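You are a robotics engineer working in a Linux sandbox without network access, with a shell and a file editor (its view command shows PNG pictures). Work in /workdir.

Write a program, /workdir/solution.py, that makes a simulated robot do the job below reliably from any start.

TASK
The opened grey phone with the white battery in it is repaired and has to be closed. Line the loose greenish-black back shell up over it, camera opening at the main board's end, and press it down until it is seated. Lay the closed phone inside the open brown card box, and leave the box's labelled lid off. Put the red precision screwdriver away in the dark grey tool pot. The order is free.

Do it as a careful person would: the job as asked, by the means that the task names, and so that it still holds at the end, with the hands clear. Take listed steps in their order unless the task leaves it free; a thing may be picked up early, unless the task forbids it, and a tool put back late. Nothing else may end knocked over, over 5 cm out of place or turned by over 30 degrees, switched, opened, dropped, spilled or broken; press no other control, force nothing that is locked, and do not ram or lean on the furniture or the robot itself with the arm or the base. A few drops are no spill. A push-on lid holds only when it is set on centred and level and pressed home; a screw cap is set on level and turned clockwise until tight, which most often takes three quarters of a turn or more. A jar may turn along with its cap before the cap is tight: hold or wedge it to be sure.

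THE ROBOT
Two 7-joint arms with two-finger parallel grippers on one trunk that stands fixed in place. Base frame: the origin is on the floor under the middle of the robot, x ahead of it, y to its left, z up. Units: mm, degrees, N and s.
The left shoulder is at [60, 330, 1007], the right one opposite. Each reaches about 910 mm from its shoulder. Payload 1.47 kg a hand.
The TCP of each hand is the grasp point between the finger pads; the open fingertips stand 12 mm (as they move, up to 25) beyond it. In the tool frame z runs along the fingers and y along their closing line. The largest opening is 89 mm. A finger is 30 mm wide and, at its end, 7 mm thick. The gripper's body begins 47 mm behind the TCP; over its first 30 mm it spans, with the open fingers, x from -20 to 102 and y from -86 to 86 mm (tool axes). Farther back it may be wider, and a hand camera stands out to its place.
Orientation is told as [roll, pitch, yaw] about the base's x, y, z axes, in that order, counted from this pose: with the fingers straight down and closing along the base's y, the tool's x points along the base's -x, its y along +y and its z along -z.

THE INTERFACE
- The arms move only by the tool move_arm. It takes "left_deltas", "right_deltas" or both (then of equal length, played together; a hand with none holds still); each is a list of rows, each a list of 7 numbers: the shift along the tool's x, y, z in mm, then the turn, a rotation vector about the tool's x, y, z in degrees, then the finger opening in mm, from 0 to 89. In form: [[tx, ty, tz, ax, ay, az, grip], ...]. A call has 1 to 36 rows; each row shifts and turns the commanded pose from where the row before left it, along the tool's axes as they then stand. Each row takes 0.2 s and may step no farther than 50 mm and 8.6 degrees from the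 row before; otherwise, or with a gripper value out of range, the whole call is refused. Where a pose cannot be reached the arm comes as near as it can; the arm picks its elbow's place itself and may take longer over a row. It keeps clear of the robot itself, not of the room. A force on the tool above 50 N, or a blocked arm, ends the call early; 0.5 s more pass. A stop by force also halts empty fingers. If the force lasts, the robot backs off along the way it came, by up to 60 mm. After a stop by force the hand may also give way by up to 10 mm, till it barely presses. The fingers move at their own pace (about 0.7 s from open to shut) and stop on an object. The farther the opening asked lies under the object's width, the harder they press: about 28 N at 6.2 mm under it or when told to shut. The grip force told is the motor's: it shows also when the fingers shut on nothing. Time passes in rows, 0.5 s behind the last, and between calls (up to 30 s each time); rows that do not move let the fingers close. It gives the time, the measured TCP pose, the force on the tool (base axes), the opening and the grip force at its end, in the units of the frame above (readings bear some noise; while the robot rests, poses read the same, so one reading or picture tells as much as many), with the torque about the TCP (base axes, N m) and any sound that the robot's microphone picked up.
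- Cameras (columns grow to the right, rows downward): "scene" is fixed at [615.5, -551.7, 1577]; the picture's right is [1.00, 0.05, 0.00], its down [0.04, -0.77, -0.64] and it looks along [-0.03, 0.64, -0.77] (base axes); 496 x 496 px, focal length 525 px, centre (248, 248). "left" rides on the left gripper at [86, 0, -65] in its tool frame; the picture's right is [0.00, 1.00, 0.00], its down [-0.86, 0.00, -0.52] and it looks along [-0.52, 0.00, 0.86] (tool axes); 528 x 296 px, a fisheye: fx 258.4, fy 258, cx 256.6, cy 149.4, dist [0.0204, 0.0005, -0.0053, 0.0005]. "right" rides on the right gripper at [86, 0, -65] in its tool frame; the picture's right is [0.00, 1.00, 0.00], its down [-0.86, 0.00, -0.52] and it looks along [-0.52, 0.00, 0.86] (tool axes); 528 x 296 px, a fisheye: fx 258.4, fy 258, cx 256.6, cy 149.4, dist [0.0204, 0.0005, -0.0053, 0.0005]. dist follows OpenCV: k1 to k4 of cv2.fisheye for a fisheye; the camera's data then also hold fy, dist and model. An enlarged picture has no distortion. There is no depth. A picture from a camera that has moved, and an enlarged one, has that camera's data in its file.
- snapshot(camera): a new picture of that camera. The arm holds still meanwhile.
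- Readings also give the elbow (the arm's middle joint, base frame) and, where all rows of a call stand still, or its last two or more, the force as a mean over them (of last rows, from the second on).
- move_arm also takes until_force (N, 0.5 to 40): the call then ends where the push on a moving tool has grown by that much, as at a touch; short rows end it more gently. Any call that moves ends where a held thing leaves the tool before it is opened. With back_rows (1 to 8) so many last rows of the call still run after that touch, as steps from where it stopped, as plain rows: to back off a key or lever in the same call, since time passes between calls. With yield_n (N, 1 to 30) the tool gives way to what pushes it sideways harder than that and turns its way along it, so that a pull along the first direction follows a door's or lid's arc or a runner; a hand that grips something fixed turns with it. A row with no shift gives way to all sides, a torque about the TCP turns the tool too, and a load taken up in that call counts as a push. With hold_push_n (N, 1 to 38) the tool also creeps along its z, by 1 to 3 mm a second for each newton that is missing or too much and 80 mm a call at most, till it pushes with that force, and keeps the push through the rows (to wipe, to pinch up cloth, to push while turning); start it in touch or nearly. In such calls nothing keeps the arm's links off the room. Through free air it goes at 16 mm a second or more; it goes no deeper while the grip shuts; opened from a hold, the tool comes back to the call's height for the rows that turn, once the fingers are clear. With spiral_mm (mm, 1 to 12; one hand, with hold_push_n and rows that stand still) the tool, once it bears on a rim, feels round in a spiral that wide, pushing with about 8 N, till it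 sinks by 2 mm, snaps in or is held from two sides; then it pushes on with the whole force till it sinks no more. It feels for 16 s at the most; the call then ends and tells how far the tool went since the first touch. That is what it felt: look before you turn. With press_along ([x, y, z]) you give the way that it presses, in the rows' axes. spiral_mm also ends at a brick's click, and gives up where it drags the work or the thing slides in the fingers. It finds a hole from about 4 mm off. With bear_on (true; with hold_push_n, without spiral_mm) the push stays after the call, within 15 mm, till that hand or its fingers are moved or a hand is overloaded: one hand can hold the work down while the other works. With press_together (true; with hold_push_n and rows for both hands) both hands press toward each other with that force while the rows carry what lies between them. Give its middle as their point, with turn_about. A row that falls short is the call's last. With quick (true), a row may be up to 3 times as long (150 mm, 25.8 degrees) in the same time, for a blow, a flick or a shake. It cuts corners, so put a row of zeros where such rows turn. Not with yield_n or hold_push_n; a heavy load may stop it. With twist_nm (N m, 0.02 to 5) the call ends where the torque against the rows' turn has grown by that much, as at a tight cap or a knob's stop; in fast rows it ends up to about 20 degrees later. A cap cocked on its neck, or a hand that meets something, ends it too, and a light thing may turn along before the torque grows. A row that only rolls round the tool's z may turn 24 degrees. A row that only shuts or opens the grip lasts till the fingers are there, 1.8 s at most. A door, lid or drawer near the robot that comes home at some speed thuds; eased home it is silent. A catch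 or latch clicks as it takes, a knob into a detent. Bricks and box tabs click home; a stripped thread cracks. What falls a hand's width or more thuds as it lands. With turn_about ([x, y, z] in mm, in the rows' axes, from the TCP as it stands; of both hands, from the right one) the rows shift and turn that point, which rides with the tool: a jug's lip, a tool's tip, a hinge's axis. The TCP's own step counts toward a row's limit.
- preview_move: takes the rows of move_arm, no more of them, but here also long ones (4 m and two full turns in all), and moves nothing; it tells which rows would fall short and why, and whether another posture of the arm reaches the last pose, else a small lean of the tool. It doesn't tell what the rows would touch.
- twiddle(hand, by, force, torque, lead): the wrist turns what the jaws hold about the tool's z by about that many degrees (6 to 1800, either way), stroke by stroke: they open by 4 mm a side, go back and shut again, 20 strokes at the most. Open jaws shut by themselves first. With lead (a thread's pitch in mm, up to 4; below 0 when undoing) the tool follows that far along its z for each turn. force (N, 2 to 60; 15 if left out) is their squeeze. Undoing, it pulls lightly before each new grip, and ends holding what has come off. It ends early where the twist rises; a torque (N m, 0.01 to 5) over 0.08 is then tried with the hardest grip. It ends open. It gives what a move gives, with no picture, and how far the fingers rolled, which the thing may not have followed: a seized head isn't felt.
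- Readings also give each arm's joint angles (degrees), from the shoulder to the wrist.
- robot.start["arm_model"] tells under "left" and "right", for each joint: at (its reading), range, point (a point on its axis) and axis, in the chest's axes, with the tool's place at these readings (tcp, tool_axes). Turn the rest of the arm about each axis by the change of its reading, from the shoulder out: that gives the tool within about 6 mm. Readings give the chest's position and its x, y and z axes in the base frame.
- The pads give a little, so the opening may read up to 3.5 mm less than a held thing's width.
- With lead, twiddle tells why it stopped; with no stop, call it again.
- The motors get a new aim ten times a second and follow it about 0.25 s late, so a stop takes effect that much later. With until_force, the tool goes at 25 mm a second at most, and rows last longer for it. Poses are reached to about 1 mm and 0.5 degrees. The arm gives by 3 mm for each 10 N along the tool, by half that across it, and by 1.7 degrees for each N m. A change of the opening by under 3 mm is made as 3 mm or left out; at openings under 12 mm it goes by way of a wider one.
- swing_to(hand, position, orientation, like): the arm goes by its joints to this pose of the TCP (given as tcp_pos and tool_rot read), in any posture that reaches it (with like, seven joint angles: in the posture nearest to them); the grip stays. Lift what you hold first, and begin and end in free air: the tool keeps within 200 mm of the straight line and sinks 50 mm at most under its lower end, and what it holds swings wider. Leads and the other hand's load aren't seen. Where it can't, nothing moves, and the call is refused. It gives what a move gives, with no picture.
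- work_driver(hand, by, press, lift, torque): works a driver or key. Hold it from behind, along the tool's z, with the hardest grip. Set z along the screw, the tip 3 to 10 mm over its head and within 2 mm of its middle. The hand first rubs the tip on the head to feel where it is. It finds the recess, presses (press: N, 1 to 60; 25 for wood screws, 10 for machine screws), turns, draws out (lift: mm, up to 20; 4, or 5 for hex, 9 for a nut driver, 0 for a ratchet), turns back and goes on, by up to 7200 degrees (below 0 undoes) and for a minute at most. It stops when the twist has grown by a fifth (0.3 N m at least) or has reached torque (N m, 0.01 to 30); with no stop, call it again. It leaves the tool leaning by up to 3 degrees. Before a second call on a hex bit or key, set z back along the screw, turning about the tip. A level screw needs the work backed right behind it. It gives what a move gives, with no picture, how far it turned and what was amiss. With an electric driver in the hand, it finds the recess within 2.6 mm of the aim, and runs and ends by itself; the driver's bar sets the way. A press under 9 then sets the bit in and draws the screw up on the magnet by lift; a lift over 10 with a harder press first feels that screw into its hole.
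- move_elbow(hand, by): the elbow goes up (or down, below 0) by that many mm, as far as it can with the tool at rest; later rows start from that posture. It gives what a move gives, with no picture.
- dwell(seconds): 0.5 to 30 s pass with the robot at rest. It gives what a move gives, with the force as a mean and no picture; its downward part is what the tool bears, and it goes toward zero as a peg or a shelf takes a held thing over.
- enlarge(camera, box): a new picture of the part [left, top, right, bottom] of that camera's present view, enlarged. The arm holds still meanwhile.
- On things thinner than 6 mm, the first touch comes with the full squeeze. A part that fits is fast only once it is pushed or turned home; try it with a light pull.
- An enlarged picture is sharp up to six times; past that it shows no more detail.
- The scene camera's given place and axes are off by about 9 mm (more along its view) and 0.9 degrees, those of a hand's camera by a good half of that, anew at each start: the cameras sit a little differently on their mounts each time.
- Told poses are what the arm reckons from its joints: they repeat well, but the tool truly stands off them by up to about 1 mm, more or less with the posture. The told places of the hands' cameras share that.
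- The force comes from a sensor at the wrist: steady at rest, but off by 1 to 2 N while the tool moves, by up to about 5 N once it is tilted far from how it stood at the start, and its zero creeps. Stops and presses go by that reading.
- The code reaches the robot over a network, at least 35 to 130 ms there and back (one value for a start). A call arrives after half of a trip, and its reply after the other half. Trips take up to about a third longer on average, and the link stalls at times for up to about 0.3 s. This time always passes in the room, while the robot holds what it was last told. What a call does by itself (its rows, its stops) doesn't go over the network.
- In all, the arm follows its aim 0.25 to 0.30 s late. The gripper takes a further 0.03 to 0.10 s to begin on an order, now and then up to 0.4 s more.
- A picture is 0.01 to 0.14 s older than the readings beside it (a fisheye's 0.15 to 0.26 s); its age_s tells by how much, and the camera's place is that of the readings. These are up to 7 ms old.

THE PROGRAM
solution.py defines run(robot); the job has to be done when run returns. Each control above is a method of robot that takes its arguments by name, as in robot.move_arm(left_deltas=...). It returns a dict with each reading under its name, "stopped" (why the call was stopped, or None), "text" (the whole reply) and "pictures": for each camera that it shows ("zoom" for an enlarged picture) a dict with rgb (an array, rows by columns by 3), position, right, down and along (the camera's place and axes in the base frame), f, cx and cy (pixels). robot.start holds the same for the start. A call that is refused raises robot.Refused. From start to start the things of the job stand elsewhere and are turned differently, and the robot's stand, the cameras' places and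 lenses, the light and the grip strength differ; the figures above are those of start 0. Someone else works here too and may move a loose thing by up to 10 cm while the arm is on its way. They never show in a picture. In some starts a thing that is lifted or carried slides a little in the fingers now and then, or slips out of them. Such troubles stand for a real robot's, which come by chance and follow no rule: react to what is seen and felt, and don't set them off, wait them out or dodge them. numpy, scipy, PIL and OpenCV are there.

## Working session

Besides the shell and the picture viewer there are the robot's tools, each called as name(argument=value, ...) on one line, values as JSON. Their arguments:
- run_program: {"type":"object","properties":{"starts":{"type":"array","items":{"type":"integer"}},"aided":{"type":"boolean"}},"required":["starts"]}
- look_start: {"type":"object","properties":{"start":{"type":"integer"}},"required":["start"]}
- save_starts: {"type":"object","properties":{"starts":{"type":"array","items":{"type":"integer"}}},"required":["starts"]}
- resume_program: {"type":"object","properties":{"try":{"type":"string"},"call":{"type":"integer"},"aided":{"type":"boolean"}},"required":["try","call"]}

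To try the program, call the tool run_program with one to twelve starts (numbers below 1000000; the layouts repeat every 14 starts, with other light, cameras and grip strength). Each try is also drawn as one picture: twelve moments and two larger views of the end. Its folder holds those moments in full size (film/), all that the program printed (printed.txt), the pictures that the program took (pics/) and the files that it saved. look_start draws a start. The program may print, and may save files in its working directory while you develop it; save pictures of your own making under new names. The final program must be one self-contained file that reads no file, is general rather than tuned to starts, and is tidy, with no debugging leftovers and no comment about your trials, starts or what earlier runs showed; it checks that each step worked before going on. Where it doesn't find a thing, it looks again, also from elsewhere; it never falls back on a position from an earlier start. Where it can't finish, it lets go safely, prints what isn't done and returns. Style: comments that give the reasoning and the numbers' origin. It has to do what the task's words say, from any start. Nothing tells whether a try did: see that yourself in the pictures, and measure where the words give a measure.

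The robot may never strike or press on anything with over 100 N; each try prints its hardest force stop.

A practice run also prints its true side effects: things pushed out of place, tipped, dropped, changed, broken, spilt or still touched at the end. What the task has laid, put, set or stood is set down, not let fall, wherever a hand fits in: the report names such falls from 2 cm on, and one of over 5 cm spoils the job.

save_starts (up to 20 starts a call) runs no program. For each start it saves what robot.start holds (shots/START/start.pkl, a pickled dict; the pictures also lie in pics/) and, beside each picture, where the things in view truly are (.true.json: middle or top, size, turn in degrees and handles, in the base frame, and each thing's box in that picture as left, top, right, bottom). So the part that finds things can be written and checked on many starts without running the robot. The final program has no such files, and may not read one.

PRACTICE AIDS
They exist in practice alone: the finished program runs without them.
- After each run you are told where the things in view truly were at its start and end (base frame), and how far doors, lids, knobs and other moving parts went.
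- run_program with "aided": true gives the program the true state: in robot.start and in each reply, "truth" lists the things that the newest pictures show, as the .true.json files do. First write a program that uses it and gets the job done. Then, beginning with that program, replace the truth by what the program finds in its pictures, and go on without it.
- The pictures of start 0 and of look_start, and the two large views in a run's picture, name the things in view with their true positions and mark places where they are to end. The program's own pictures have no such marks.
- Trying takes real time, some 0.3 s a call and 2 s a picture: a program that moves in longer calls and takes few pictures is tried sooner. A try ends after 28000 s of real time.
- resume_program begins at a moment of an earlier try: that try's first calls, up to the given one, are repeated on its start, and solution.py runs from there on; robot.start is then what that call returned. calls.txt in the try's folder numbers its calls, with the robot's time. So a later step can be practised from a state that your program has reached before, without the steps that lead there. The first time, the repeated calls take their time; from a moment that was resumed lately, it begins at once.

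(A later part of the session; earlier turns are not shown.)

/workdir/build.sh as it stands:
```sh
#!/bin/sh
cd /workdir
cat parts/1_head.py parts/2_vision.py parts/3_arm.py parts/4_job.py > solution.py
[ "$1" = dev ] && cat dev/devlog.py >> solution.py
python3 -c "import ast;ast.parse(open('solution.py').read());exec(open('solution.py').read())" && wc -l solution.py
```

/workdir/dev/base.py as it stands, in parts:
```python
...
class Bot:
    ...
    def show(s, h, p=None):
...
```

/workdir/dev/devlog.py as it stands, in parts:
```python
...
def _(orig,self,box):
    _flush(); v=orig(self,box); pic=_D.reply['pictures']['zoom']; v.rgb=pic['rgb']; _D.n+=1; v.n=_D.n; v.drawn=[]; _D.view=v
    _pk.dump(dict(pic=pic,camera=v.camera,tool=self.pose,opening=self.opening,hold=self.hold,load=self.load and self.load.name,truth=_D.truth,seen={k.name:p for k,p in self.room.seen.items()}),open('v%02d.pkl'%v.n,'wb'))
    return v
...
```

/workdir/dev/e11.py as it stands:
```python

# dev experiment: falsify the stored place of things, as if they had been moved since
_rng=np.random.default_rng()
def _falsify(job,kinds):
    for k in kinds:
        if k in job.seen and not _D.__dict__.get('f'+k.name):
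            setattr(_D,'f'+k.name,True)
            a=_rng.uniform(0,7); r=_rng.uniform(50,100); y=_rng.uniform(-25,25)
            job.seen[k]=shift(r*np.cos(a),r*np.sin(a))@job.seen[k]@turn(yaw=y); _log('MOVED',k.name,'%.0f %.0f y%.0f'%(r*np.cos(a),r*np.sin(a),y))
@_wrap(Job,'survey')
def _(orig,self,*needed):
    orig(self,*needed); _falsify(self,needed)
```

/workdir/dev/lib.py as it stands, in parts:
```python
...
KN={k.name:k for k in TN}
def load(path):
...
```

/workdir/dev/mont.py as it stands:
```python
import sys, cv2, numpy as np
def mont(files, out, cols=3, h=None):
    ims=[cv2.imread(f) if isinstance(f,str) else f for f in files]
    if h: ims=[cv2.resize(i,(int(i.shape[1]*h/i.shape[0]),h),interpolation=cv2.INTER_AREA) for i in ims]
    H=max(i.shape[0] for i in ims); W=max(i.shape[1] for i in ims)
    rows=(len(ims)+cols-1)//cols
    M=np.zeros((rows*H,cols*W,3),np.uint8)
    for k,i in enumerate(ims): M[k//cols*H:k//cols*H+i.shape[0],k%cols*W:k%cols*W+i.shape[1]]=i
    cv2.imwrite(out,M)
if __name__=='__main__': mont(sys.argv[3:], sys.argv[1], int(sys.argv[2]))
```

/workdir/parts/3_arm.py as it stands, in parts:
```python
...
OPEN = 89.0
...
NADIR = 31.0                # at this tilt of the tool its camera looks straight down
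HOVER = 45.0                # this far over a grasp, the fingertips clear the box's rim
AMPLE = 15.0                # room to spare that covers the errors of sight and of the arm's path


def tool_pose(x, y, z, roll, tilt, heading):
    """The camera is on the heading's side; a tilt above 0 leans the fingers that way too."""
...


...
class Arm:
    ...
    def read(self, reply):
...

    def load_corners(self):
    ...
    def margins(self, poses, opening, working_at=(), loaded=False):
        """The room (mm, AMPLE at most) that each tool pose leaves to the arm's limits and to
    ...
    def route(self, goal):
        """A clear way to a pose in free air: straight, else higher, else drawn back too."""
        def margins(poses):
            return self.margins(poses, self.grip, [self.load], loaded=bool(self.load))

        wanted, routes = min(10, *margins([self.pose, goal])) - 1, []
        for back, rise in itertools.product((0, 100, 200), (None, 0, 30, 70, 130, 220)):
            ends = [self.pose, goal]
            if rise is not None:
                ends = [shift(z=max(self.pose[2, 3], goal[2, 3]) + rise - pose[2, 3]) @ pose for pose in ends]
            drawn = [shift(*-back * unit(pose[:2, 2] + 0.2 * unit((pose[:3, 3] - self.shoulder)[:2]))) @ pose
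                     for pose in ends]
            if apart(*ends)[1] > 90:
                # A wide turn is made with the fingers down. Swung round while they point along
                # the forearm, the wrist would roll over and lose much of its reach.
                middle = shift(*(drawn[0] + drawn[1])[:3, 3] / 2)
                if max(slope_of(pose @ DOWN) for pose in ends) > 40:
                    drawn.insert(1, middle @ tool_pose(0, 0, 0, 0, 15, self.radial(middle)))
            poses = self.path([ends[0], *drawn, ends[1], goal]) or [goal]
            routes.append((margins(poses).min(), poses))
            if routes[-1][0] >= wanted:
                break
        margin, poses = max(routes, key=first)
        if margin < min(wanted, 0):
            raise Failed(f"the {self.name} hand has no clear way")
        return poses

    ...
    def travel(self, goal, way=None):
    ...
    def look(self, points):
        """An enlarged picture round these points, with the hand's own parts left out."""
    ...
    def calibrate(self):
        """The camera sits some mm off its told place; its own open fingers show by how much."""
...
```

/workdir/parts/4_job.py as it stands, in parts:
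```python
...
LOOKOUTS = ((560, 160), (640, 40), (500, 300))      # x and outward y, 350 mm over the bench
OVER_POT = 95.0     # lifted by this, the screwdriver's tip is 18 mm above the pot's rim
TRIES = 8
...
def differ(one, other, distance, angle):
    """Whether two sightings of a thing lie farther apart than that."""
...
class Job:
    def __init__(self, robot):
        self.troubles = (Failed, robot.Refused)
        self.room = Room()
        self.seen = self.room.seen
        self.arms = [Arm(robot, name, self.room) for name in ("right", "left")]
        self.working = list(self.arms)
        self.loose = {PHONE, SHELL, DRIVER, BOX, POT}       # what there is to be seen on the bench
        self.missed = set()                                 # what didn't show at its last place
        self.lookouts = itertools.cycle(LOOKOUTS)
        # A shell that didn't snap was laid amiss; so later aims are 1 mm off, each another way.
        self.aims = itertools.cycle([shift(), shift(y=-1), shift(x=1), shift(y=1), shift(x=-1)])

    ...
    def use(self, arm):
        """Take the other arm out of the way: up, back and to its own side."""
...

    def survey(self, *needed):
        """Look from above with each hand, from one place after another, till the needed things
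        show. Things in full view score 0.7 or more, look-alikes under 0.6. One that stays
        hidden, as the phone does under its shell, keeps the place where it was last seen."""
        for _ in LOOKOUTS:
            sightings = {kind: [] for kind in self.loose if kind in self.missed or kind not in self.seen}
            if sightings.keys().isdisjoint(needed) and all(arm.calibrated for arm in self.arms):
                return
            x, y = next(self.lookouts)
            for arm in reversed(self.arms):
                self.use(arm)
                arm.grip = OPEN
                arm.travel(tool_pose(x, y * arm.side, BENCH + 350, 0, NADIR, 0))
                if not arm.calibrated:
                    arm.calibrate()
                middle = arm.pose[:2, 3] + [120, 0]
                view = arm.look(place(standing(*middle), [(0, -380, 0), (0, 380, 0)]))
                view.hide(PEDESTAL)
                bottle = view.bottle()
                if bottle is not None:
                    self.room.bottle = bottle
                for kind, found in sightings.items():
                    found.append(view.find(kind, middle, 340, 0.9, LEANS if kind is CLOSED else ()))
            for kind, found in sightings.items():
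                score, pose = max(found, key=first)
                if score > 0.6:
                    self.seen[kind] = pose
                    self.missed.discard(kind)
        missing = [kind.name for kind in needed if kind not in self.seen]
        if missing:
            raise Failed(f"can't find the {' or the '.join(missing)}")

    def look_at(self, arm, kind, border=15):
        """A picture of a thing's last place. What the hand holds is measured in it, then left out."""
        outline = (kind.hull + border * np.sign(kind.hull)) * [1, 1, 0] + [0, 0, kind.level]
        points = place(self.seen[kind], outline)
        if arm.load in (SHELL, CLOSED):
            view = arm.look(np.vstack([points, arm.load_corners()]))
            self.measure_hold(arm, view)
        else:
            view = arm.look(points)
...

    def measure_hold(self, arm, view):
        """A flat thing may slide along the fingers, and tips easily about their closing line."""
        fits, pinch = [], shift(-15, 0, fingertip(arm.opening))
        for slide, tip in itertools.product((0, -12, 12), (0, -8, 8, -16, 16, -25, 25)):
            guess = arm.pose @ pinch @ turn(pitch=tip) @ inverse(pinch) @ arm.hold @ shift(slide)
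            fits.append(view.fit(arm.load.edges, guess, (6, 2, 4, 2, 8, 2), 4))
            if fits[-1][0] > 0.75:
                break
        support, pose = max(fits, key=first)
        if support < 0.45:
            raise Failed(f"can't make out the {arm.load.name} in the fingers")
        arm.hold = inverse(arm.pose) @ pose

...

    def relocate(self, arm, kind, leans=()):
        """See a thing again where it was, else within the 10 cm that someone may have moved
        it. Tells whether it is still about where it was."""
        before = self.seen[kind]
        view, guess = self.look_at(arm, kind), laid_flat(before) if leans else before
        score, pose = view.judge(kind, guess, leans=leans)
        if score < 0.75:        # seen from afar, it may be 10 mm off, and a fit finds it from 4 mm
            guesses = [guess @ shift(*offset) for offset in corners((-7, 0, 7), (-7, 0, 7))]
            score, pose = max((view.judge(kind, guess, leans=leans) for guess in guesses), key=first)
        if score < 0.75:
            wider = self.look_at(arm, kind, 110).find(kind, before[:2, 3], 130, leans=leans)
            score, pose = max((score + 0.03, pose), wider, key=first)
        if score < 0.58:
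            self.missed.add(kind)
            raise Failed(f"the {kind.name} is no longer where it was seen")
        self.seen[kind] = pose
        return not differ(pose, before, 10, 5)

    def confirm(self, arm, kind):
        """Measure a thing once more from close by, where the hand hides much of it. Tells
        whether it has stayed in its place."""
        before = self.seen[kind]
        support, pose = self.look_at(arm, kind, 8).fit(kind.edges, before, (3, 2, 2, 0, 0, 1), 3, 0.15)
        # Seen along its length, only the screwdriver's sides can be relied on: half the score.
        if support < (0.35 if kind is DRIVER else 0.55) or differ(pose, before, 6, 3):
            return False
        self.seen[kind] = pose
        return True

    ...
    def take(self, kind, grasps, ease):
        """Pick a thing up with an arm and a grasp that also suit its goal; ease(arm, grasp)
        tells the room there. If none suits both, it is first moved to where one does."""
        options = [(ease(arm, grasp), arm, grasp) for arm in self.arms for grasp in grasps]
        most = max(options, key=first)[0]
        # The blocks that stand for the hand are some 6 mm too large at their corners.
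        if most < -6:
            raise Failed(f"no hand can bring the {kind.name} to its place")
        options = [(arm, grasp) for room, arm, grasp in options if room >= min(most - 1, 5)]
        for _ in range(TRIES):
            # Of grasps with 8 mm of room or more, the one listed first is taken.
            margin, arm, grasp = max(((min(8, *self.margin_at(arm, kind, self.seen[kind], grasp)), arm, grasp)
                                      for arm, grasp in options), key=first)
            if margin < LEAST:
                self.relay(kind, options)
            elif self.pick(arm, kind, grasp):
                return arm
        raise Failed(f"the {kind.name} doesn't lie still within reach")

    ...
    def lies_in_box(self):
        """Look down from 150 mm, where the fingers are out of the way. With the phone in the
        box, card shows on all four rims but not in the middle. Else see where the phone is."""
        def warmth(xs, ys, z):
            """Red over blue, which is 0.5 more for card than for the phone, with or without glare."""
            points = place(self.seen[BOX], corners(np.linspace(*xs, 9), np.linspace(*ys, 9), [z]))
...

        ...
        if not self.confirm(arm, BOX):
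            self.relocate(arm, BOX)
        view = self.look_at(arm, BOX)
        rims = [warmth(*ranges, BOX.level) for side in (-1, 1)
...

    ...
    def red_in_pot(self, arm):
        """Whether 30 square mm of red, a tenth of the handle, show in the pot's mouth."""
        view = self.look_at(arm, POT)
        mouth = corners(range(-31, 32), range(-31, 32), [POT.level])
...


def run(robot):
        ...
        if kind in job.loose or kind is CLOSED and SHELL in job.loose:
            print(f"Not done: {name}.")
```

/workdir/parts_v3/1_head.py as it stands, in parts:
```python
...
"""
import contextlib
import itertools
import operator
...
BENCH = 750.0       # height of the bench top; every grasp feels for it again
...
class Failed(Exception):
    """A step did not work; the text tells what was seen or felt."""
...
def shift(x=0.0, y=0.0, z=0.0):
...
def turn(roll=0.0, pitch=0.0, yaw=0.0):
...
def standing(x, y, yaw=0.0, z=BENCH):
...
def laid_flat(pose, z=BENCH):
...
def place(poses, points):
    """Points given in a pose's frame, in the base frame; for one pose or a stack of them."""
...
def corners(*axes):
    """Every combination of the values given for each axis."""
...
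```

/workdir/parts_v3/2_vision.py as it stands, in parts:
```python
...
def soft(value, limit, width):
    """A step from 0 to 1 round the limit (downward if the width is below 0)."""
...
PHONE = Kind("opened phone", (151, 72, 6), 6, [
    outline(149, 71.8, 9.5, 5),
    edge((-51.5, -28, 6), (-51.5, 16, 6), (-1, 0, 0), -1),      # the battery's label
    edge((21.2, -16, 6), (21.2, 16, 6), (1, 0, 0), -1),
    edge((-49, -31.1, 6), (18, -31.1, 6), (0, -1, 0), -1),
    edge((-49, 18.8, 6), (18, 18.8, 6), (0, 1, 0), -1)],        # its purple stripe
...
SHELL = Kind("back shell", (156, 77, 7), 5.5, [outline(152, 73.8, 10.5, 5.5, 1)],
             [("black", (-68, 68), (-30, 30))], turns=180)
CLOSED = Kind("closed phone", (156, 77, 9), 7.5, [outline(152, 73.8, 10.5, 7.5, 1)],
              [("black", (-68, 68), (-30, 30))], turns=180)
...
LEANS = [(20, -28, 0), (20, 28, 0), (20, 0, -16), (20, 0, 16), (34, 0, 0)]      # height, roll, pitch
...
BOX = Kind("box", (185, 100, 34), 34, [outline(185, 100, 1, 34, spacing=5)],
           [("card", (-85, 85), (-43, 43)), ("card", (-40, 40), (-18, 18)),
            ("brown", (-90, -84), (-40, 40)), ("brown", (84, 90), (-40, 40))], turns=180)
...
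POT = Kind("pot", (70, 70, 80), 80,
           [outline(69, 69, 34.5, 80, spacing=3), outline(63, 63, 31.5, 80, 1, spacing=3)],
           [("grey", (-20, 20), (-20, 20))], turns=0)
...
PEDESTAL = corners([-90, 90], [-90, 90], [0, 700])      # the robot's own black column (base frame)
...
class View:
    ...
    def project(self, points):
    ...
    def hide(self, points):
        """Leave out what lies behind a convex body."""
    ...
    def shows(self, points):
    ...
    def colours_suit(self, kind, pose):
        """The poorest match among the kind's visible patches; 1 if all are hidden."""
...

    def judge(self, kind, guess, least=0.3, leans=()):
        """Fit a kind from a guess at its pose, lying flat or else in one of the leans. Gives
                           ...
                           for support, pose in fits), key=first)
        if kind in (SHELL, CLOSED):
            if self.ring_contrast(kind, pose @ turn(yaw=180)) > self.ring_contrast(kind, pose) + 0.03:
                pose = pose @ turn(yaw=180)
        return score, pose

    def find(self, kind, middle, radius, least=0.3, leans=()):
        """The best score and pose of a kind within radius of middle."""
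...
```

View /tmp/m.png

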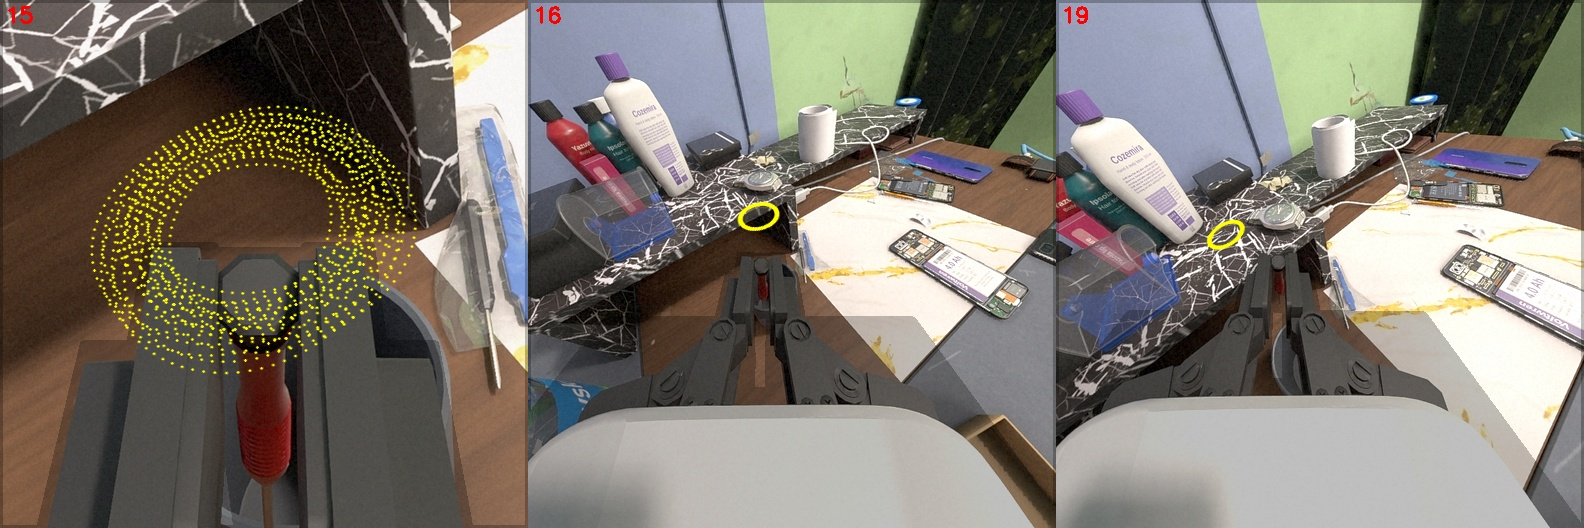

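```bash
cd /workdir && cp -r parts parts_v4 && python3 - <<'E'
import re
def sub(f,a,b):
    s=open(f).read(); assert s.count(a)==1,(f,a,s.count(a)); open(f,'w').write(s.replace(a,b))
J='parts/4_job.py'; A='parts/3_arm.py'; V='parts/2_vision.py'; H='parts/1_head.py'
sub(H,"import contextlib\n","import collections\nimport contextlib\n")
sub(J,"self.lookouts = itertools.cycle(LOOKOUTS)","self.lookouts = collections.deque(LOOKOUTS)")
s=open(J).read()
a=s.index("    def survey(self"); b=s.index("    def measure_hold")
s=s[:a]+'''    def survey(self, *needed):
        """Look from above with each hand, from one place after another, till the needed things
        show. Things in full view score 0.7 or more, look-alikes under 0.6. One that stays
        hidden, as the phone does under its shell, keeps the place where it was last seen."""
        for x, y in self.lookouts:
            self.lost.update(self.loose - self.seen.keys())
            sightings = {kind: [] for kind in self.loose}
            for arm in reversed(self.arms):
                self.use(arm)
                arm.grip = OPEN
                arm.travel(tool_pose(x, y * arm.side, BENCH + 350, 0, NADIR, 0))
                if not arm.calibrated:
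                    arm.calibrate()
                middle = arm.pose[:2, 3] + [120, 0]
                view = arm.look(place(standing(*middle), [(0, -380, 0), (0, 380, 0)]))
                view.hide(PEDESTAL)
                bottle = view.bottle()
                if bottle is not None:
                    self.room.bottle = bottle
                for kind, found in sightings.items():
                    area = (middle, 340) if kind in self.lost else (self.seen[kind][:2, 3], MOVED)
                    found.append(view.find(kind, *area, 0.9, LEANS if kind is CLOSED else ()))
            for kind, found in sightings.items():
                score, pose = max(found, key=first)
                # A known place gives way only to a clear sighting elsewhere.
                if score > 0.6 and kind in self.lost or score > 0.75 and differ(pose, self.seen[kind], 15, 8):
                    self.seen[kind] = pose
                    self.lost.discard(kind)
            if self.lost.isdisjoint(needed) and all(arm.calibrated for arm in self.arms):
                return
        missing = [kind.name for kind in needed if kind not in self.seen]
        if missing:
            raise Failed(f"can't find the {' or the '.join(missing)}")

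    def look_at(self, arm, kind, pose, border=15):
        """A picture of a thing at this pose. What the hand holds is measured in it, then left out."""
        points = place(pose, (kind.hull + border * np.sign(kind.hull)) * [1, 1, 0] + [0, 0, kind.level])
        if arm.load in (SHELL, CLOSED):
            view = arm.look(np.vstack([points, arm.load_corners()]))
            self.measure_hold(arm, view)
        else:
            view = arm.look(points)
        if arm.load:
            view.hide(arm.load_corners())
        elif kind is BOX and CLOSED in self.seen:
            view.hide(place(self.seen[CLOSED], CLOSED.hull))
        return view

'''+s[b:]
a=s.index("    def relocate(self"); b=s.index("    def confirm(self")
s=s[:a]+'''    def relocate(self, arm, kind, leans=()):
        """See a thing again where it was, else as far off as someone may have moved it. Tells
        whether it is still about where it was."""
        before = self.seen[kind]
        view, guess = self.look_at(arm, kind, before), laid_flat(before) if leans else before
        score, pose = view.judge(kind, guess, leans=leans)
        if score < 0.75:        # seen from afar, it may be 10 mm off, and a fit finds it from 4 mm
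            guesses = [guess @ shift(*offset) for offset in corners((-7, 0, 7), (-7, 0, 7))]
            score, pose = max((view.judge(kind, guess, leans=leans) for guess in guesses), key=first)
        if score < 0.75:
            _, guess = self.look_at(arm, kind, before, MOVED).find(kind, before[:2, 3], MOVED, leans=leans)
            # A wide picture is so coarse that any veined top may pass; only a close-up counts.
            elsewhere = self.look_at(arm, kind, guess).judge(kind, guess, leans=leans)
            score, pose = max((score + 0.03, pose), elsewhere, key=first)
        if score < 0.58:
            self.lost.add(kind)
            self.lookouts.rotate(-1)        # were it a look-alike, the same view would show it again
            raise Failed(f"the {kind.name} is no longer where it was seen")
        self.seen[kind] = pose
        return not differ(pose, before, 10, 5)

'''+s[b:]
open(J,'w').write(s)
sub(J,"self.missed = set()                                 # what didn't show at its last place","self.lost = set()                                   # what has to be looked for all over it")
sub(J,"self.look_at(arm, kind, 8).fit","self.look_at(arm, kind, before, 8).fit")
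sub(J,"view = self.look_at(arm, BOX)","view = self.look_at(arm, BOX, self.seen[BOX])")
sub(J,"view = self.look_at(arm, POT)","view = self.look_at(arm, POT, self.seen[POT])")
sub(J,"OVER_POT = 95.0 ","MOVED = 120.0       # the 10 cm by which someone may move a thing, and the error of sight\nOVER_POT = 95.0 ")
sub(J,'''        # The blocks that stand for the hand are some 6 mm too large at their corners.
        if most < -6:''','''        if most < TIGHTEST:''')
sub(J,'''print(f"Not done: {name}.")''','''print(f"Not done, or not seen to be done: {name}.")''')
sub(A,"AMPLE = 15.0                # room to spare that covers the errors of sight and of the arm's path\n","AMPLE = 15.0                # room to spare that covers the errors of sight and of the arm's path\nTIGHTEST = -6.0             # the blocks that stand for the hand are that much too large at their corners\n")
sub(A,'''        wanted, routes = min(10, *margins([self.pose, goal])) - 1, []
''','''        if margins(goal) < TIGHTEST:
            raise Failed(f"the {self.name} hand has no room at its goal")
        wanted, routes = min(10, *margins([self.pose, goal])) - 1, []
''')
sub(V,'''        if kind in (SHELL, CLOSED):
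            if self.ring_contrast''','''        if kind in (SHELL, CLOSED):
            # The opened phone has their outline and is as dark as a shell with glare on it.
            if score > 0.5 and self.colours_suit(kind, pose) < 0.6 and any(
                    self.judge(PHONE, pose @ turn(yaw=yaw), least)[0] > 0.7 for yaw in (0, 180)):
                return 0.0, pose
            if self.ring_contrast''')
E
./build.sh dev; grep -h " travel " runs/02[12]_*/log.txt | grep -o " m -[0-9]*" | sort | uniq -c; grep -n -E " travel .* m -" runs/02[12]_*/log.txt | cut -c1-150; cat dev/lib.py
```

```text
1404 solution.py
      1  m -1
      1  m -3
runs/021_start33/log.txt:1:0  #0 travel r [ 420. -440. 1110.   -0.   15.   -0.] n 25 m -3 top 1110 
runs/022_start46/log.txt:1:0  #0 travel r [ 420. -440. 1110.   -0.   15.   -0.] n 25 m -1 top 1110 
import pickle,sys,json,glob,re,numpy as np
exec(''.join(open('/workdir/parts/'+f).read() for f in ('1_head.py','2_vision.py','3_arm.py','4_job.py')))
np.set_printoptions(suppress=True,linewidth=200,precision=1)
TN={PHONE:'opened grey phone',SHELL:'black back shell',CLOSED:'black back shell',BOX:'brown card job box',DRIVER:'red precision screwdriver',POT:'grey tool pot'}
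KN={k.name:k for k in TN}
def load(path):
    d=pickle.load(open(path,'rb')); v=View(d['pic'],d['camera']); v.rgb=d['pic']['rgb']
    for b in finger_blocks(d['opening'])+body_blocks(d['opening']): v.hide(place(d['tool'],b))
    return d,v
def layout(n):
    out={}
    for f in glob.glob(f'/workdir/shots/{n%14}/**/*.true.json',recursive=True):
        j=json.load(open(f))
        for t in (j if isinstance(j,list) else j.get('things',[])):
            if 'centre' in t: out[t['name']]=t
            elif 'top' in t: out.setdefault(t['name'],dict(t,centre=t['top']))
    out.setdefault('black back shell',dict(centre=np.add(out['opened grey phone']['centre'],[-125,-141,1]),yaw=-90))
    return out
def terr(kind,pose,t):
    off={PHONE:90,SHELL:90,CLOSED:90,BOX:0,DRIVER:94,POT:0}[kind]
    per=360 if kind in (SHELL,CLOSED) else max(kind.turns,1)
    a=wrapped((yaw_of(pose)-t['yaw']-off)*360/per)*per/360
    return np.linalg.norm(pose[:2,3]-t['centre'][:2]),a
```

```bash
cd /workdir && cat > /tmp/t1.py <<'E'
exec(open('/workdir/dev/lib.py').read())
n=0
for f in sorted(glob.glob('runs/01[7-9]_*/log.txt')+glob.glob('runs/02[0-3]_*/log.txt')):
    for l in open(f):
        m=re.search(r'v(\d+) (judge|find) (back shell|closed phone) ([\d.]+) c([\d.]+) ring (\S+) \(([-\d.]+) ([-\d.]+) ([-\d.]+) y([-\d.]+) t(\d+)\)(?:\s+T\[(\d+), (-?\d+))?',l)
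        if not m or float(m[4])<.55 or float(m[5])>.6 or int(m[11])>0: continue
        d,v=load(f.replace('log.txt','v%02d.pkl'%int(m[1])))
        pose=standing(float(m[7]),float(m[8]),float(m[10]),float(m[9]))
        ph=max(v.judge(PHONE,pose@turn(yaw=y))[0] for y in (0,180))
        err=np.hypot(float(m[7])-int(m[12]),float(m[8])-int(m[13])) if m[12] else -1
        print(f[5:16],m[1],m[3],m[4],'c',m[5],'ring',m[6],'phone %.2f'%ph,'err %.0f'%err)
E
python3 /tmp/t1.py
```

```text
020_start27 4 back shell 0.77 c 0.58 ring 0.10/0.00 phone 0.65 err 2
020_start28 4 back shell 0.80 c 0.42 ring 0.10/0.00 phone 0.67 err 4
020_start31 4 back shell 0.89 c 0.53 ring 0.12/0.00 phone 0.62 err 0
020_start31 17 closed phone 0.57 c 0.50 ring 0.00/0.00 phone 0.01 err 464
020_start32 4 back shell 0.79 c 0.44 ring 0.11/0.00 phone 0.68 err 5
020_start33 4 back shell 0.81 c 0.52 ring 0.11/0.00 phone 0.64 err 2
021_start27 4 back shell 0.86 c 0.57 ring 0.12/0.00 phone 0.66 err 2
021_start28 4 back shell 0.81 c 0.43 ring 0.10/0.00 phone 0.68 err 4
021_start31 4 back shell 0.81 c 0.53 ring 0.11/0.00 phone 0.64 err 1
021_start32 4 back shell 0.81 c 0.44 ring 0.11/0.00 phone 0.71 err 5
021_start33 4 back shell 0.83 c 0.52 ring 0.11/0.00 phone 0.62 err 2
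022_start39 4 back shell 0.79 c 0.56 ring 0.09/0.00 phone 0.70 err 3
022_start40 4 back shell 0.65 c 0.39 ring 0.07/0.00 phone 0.68 err 4
022_start45 4 back shell 0.74 c 0.55 ring 0.09/0.00 phone 0.61 err 1
022_start46 4 back shell 0.86 c 0.46 ring 0.10/0.00 phone 0.73 err 4
022_start47 4 back shell 0.71 c 0.54 ring 0.10/0.00 phone 0.66 err 2
022_start48 4 back shell 0.80 c 0.57 ring 0.07/0.00 phone 0.63 err 1
022_start50 4 back shell 0.78 c 0.56 ring 0.05/0.00 phone 0.63 err 4
022_start52 4 back shell 0.76 c 0.51 ring 0.10/0.00 phone 0.67 err 2
023_start59 4 back shell 0.66 c 0.48 ring 0.05/0.00 phone 0.62 err 4
023_start59 7 back shell 0.84 c 0.54 ring 0.00/0.00 phone 0.56 err 6
023_start61 4 back shell 0.81 c 0.50 ring 0.12/0.00 phone 0.61 err 2
023_start64 6 back shell 0.84 c 0.39 ring 0.00/0.00 phone 0.92 err 186
023_start64 7 back shell 0.59 c 0.51 ring 0.06/0.00 phone 0.89 err 191
023_start64 8 back shell 0.63 c 0.32 ring 0.04/0.00 phone 0.91 err 188
023_start64 11 back shell 0.59 c 0.32 ring 0.03/0.02 phone 0.89 err 189
023_start64 13 back shell 0.63 c 0.32 ring 0.00/0.00 phone 0.70 err 190
023_start64 13 back shell 0.61 c 0.39 ring 0.00/0.00 phone 0.67 err 184
023_start64 13 back shell 0.63 c 0.32 ring 0.00/0.00 phone 0.70 err 190
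023_start64 16 back shell 0.81 c 0.39 ring 0.02/0.00 phone 0.73 err 189
023_start64 19 back shell 0.55 c 0.35 ring 0.00/0.00 phone 0.74 err 175
023_start64 20 back shell 0.85 c 0.55 ring 0.00/0.00 phone 0.59 err 6
023_start64 21 back shell 0.58 c 0.32 ring 0.02/0.00 phone 0.67 err 8
023_start68 4 back shell 0.75 c 0.46 ring 0.10/0.00 phone 0.71 err 3
```

```bash
cd /workdir && python3 dev/mont.py /tmp/m.png 3 runs/022_start40/v04.jpg runs/021_start28/v04.jpg runs/023_start64/v06.jpg; grep -h -E "v[45] (judge|fit) back shell" runs/01[78]_*/log.txt runs/02[0-3]*/log.txt | awk '$3=="judge"{print $6,$7}' | sort | head -30 | tr '\n' ';'
```

```text
0.05 c0.45;0.05 c0.46;0.05 c0.50;0.05 c0.50;0.06 c0.50;0.06 c0.50;0.07 c0.46;0.07 c0.48;0.07 c0.53;0.07 c0.55;0.08 c0.49;0.08 c0.50;0.08 c0.55;0.08 c0.56;0.09 c0.58;0.09 c0.58;0.09 c0.61;0.09 c0.64;0.10 c0.60;0.10 c0.67;0.10 c0.69;0.10 c0.69;0.10 c0.70;0.11 c0.45;0.11 c0.46;0.11 c0.46;0.11 c0.52;0.11 c0.52;0.11 c0.53;0.11 c0.54;
```

View /tmp/m.png

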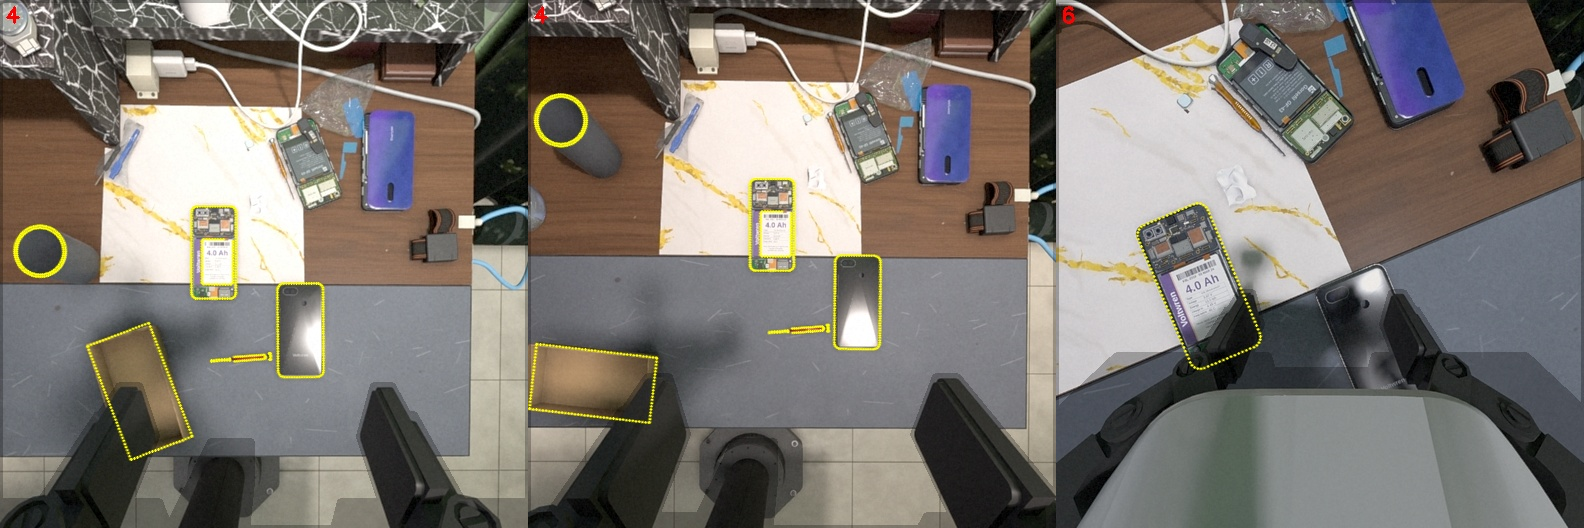

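```bash
cd /workdir && cat > /tmp/t2.py <<'E'
exec(open('/workdir/dev/lib.py').read())
def rough(v,kind,pose):
    pts=place(pose,corners(np.arange(-66,67,4),np.arange(-28,29,4),[kind.level]))
    def L(d): return v.read(v.log,v.project(pts+pose[:3,:3]@d)).mean(1)
    out=[]
    ok=v.shows(pts)
    for d in ([3,0,0],[0,3,0]):
        d=np.array(d,float); ok&=v.shows(pts+pose[:3,:3]@d)&v.shows(pts-pose[:3,:3]@d)
        out.append(abs(L(d)+L(-d)-2*L(0*d)))
    r=np.max(out,0)[ok]
    return (np.percentile(r,[50,70]) if len(r)>20 else np.zeros(2)),ok.mean()
T=[];F=[]
for f in sorted(glob.glob('runs/01[7-9]_*/log.txt')+glob.glob('runs/02[0-3]_*/log.txt')):
    done=set()
    for l in open(f):
        m=re.search(r'v(\d+) (judge|find) (back shell|closed phone|opened phone) ([\d.]+) c([\d.]+).* \(([-\d.]+) ([-\d.]+) ([-\d.]+) y([-\d.]+) t(\d+)\)(?:\s+T\[(\d+), (-?\d+))?',l)
        if not m or float(m[4])<.58 or int(m[10])>0 or not m[11] or (m[1],m[3]) in done: continue
        done.add((m[1],m[3]))
        try: d,v=load(f.replace('log.txt','v%02d.pkl'%int(m[1])))
        except Exception: continue
        if d['load'] and d['load']!='screwdriver': v.hide(place(d['tool']@d['hold'],KN[d['load']].hull))
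        pose=standing(float(m[6]),float(m[7]),float(m[9]),float(m[8]))
        err=np.hypot(float(m[6])-int(m[11]),float(m[7])-int(m[12]))
        r,s=rough(v,KN[m[3]],pose)
        (T if m[3]!='opened phone' and err<20 else F).append((*r,s,float(m[4]),f[5:16],m[1],m[3]))
print(len(T),len(F))
for t in sorted(T,key=lambda t:-t[1])[:8]: print('T %.3f %.3f vis %.2f %.2f'%t[:4],t[4:])
for t in sorted(F,key=lambda t:t[1])[:12]: print('F %.3f %.3f vis %.2f %.2f'%t[:4],t[4:])
print(np.percentile([t[1] for t in T],[50,90,99]).round(3).tolist(),np.percentile([t[1] for t in F],[1,10,50]).round(3).tolist())
print(np.percentile([t[0] for t in T],[50,90,99]).round(3).tolist(),np.percentile([t[0] for t in F],[1,10,50]).round(3).tolist())
E
python3 /tmp/t2.py
```

```text
233 142
T 0.117 0.245 vis 0.97 0.97 ('021_start31', '10', 'back shell')
T 0.150 0.231 vis 1.00 0.83 ('020_start29', '12', 'back shell')
T 0.129 0.229 vis 0.99 0.96 ('020_start31', '10', 'back shell')
T 0.155 0.228 vis 1.00 0.61 ('020_start31', '58', 'closed phone')
T 0.155 0.225 vis 1.00 0.59 ('020_start31', '75', 'closed phone')
T 0.117 0.225 vis 1.00 0.85 ('021_start28', '5', 'back shell')
T 0.142 0.222 vis 1.00 0.88 ('021_start29', '7', 'back shell')
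T 0.107 0.220 vis 1.00 0.86 ('020_start28', '5', 'back shell')
F 0.022 0.038 vis 0.96 0.72 ('020_start28', '18', 'closed phone')
F 0.045 0.069 vis 1.00 0.71 ('021_start28', '23', 'closed phone')
F 0.041 0.078 vis 1.00 0.62 ('021_start28', '28', 'closed phone')
F 0.054 0.082 vis 1.00 0.65 ('020_start28', '36', 'closed phone')
F 0.056 0.082 vis 1.00 0.66 ('020_start28', '24', 'closed phone')
F 0.055 0.087 vis 1.00 0.70 ('021_start27', '31', 'closed phone')
F 0.059 0.089 vis 1.00 0.61 ('020_start28', '39', 'closed phone')
F 0.057 0.089 vis 1.00 0.62 ('020_start28', '30', 'closed phone')
F 0.060 0.093 vis 1.00 0.63 ('020_start28', '21', 'closed phone')
F 0.063 0.099 vis 1.00 0.64 ('020_start28', '20', 'closed phone')
F 0.067 0.100 vis 1.00 0.63 ('020_start28', '29', 'closed phone')
F 0.071 0.101 vis 1.00 0.64 ('020_start28', '23', 'closed phone')
[0.151, 0.21, 0.229] [0.073, 0.103, 0.338]
[0.083, 0.139, 0.154] [0.042, 0.071, 0.222]
```

```bash
cd /workdir && sed -i 's/def L(d): return .*/def L(d): return np.exp(v.read(v.log,v.project(pts+pose[:3,:3]@d)).mean(1))/; s/(T if m\[3\]!=.opened phone. and err<20 else F)/(T if m[3]!="opened phone" and err<20 else F if m[3]!="closed phone" else [])/' /tmp/t2.py && python3 /tmp/t2.py
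```

```text
233 116
T 4.964 13.050 vis 1.00 0.89 ('022_start42', '7', 'back shell')
T 4.127 11.293 vis 1.00 0.75 ('023_start57', '14', 'back shell')
T 5.309 11.257 vis 1.00 0.85 ('021_start28', '5', 'back shell')
T 4.711 10.890 vis 1.00 0.78 ('022_start44', '12', 'back shell')
T 4.003 10.684 vis 1.00 0.84 ('023_start68', '14', 'back shell')
T 4.526 10.515 vis 1.00 0.87 ('022_start45', '5', 'back shell')
T 5.952 9.850 vis 1.00 0.82 ('022_start47', '5', 'back shell')
T 4.103 9.768 vis 0.99 0.68 ('020_start27', '49', 'closed phone')
F 19.042 28.702 vis 1.00 0.86 ('022_start43', '4', 'opened phone')
F 17.560 28.972 vis 1.00 0.79 ('022_start43', '2', 'opened phone')
F 19.431 30.962 vis 1.00 0.79 ('022_start44', '18', 'opened phone')
F 20.721 32.080 vis 1.00 0.80 ('023_start57', '4', 'opened phone')
F 21.929 33.093 vis 1.00 0.84 ('022_start50', '4', 'opened phone')
F 21.898 34.633 vis 1.00 0.83 ('022_start41', '2', 'opened phone')
F 20.549 35.131 vis 1.00 0.86 ('023_start57', '13', 'opened phone')
F 22.770 35.494 vis 1.00 0.84 ('022_start44', '4', 'opened phone')
F 23.428 35.982 vis 1.00 0.73 ('022_start45', '2', 'opened phone')
F 25.064 36.363 vis 1.00 0.84 ('023_start59', '4', 'opened phone')
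F 22.550 37.122 vis 1.00 0.72 ('022_start42', '2', 'opened phone')
F 23.886 37.296 vis 1.00 0.86 ('022_start44', '11', 'opened phone')
[4.883, 7.801, 11.14] [29.271, 37.54, 60.478]
[3.166, 4.384, 5.254] [19.1, 23.261, 34.178]
```

```bash
cd /workdir && python3 - <<'E'
def sub(f,a,b):
    s=open(f).read(); assert s.count(a)==1,(f,a,s.count(a)); open(f,'w').write(s.replace(a,b))
V='parts/2_vision.py'
sub(V,'''            # The opened phone has their outline and is as dark as a shell with glare on it.
            if score > 0.5 and self.colours_suit(kind, pose) < 0.6 and any(
                    self.judge(PHONE, pose @ turn(yaw=yaw), least)[0] > 0.7 for yaw in (0, 180)):
                return 0.0, pose
''','''            # Opened phones have the same outline and are as dark as a shell with glare on it,
            # but their roughness is 17 or more, a shell's 6 at most.
            score *= soft(self.roughness(kind, pose), 12, -2.5)
''')
sub(V,'''    def judge(self''','''    def roughness(self, kind, pose):
        """By how many grey levels the brightness of its face commonly bends within 3 mm."""
        points = place(pose, corners(range(-66, 67, 4), range(-28, 29, 4), [kind.level]))
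        lines = np.array([[points + step * pose[:3, axis] for step in (-3, 0, 3)] for axis in (0, 1)])
        grey = np.exp(self.read(self.log, self.project(lines)).mean(-1))
        bends = abs(np.diff(grey, 2, axis=1)).max(axis=(0, 1))[self.shows(lines).all(axis=(0, 1))]
        return np.median(bends) if len(bends) > 20 else 0.0

    def judge(self''')
E
cat > /tmp/t3.py <<'E'
s=open('/tmp/t2.py').read().replace("r,s=rough(v,KN[m[3]],pose)","r,s=rough(v,KN[m[3]],pose); assert abs(r[0]-v.roughness(KN[m[3]],pose))<.05,(r,v.roughness(KN[m[3]],pose))")
exec(s)
for f,pose in (('06',None),):
    pass
for l in open('runs/023_start64/log.txt'):
    m=re.search(r'v(\d+) (judge|find) (back shell) ([\d.]+) c([\d.]+).* \(([-\d.]+) ([-\d.]+) ([-\d.]+) y([-\d.]+) t(\d+)\)(?:\s+T\[(\d+), (-?\d+))?',l)
    if m and float(m[4])>.57:
        d,v=load('runs/023_start64/v%02d.pkl'%int(m[1])); pose=standing(float(m[6]),float(m[7]),float(m[9]),float(m[8]))
        print(m[1],m[4],'err %.0f'%np.hypot(float(m[6])-int(m[11]),float(m[7])-int(m[12])),'rough %.1f'%v.roughness(SHELL,pose),'new %.2f'%v.judge(SHELL,pose)[0])
E
python3 /tmp/t3.py | tail -22; cat dev/ts.py; ls shots | wc -l
```

```text
F 20.549 35.131 vis 1.00 0.86 ('023_start57', '13', 'opened phone')
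F 22.770 35.494 vis 1.00 0.84 ('022_start44', '4', 'opened phone')
F 23.428 35.982 vis 1.00 0.73 ('022_start45', '2', 'opened phone')
F 25.064 36.363 vis 1.00 0.84 ('023_start59', '4', 'opened phone')
F 22.550 37.122 vis 1.00 0.72 ('022_start42', '2', 'opened phone')
F 23.886 37.296 vis 1.00 0.86 ('022_start44', '11', 'opened phone')
[4.883, 7.801, 11.14] [29.271, 37.54, 60.478]
[3.166, 4.384, 5.254] [19.1, 23.261, 34.178]
4 0.81 err 3 rough 2.5 new 0.83
6 0.84 err 186 rough 37.1 new 0.00
7 0.59 err 191 rough 33.0 new 0.00
8 0.63 err 188 rough 32.8 new 0.00
11 0.59 err 189 rough 32.3 new 0.00
13 0.63 err 190 rough 35.8 new 0.00
13 0.61 err 184 rough 32.5 new 0.00
13 0.63 err 190 rough 35.8 new 0.00
16 0.81 err 189 rough 29.4 new 0.00
20 0.85 err 6 rough 2.2 new 0.84
21 0.58 err 8 rough 3.9 new 0.71
22 0.61 err 8 rough 4.0 new 0.61
22 0.92 err 1 rough 4.1 new 0.91
29 0.94 err 1 rough 3.4 new 0.94
from lib import *
from multiprocessing import Pool
KS=[KN[k] for k in sys.argv[1].split(',')]
def one(path):
    n=int(re.search(r'start(\d+)',path).group(1)); d,v=load(path); T=layout(n); mid=d['tool'][:2,3]+[120,0]; out=[]
    for k in KS:
        s,p=v.find(k,mid,340,0.9); e,a=terr(k,p,T[TN[k]])
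        out.append('%s %.2f%s'%(k.name.split()[-1][:3],s,'      ' if e<7 and abs(a)<3 else '*%3.0f%s'%(e,'a ' if abs(a)>3 else '  ')))
    return ' '.join(out)
dirs=[dd for r in sys.argv[2:] for dd in sorted(glob.glob(f'/workdir/runs/{r}_start*'))]
with Pool(2) as P: R=P.map(one,[dd+f for dd in dirs for f in ('/v02.pkl','/v04.pkl')])
for i,dd in enumerate(dirs): print('%12s'%dd.split('/')[-1],R[2*i],'|',R[2*i+1])
20
```

```bash
cd /workdir && ./build.sh dev && cat dev/e11.py >> solution.py
```

```text
1411 solution.py
```

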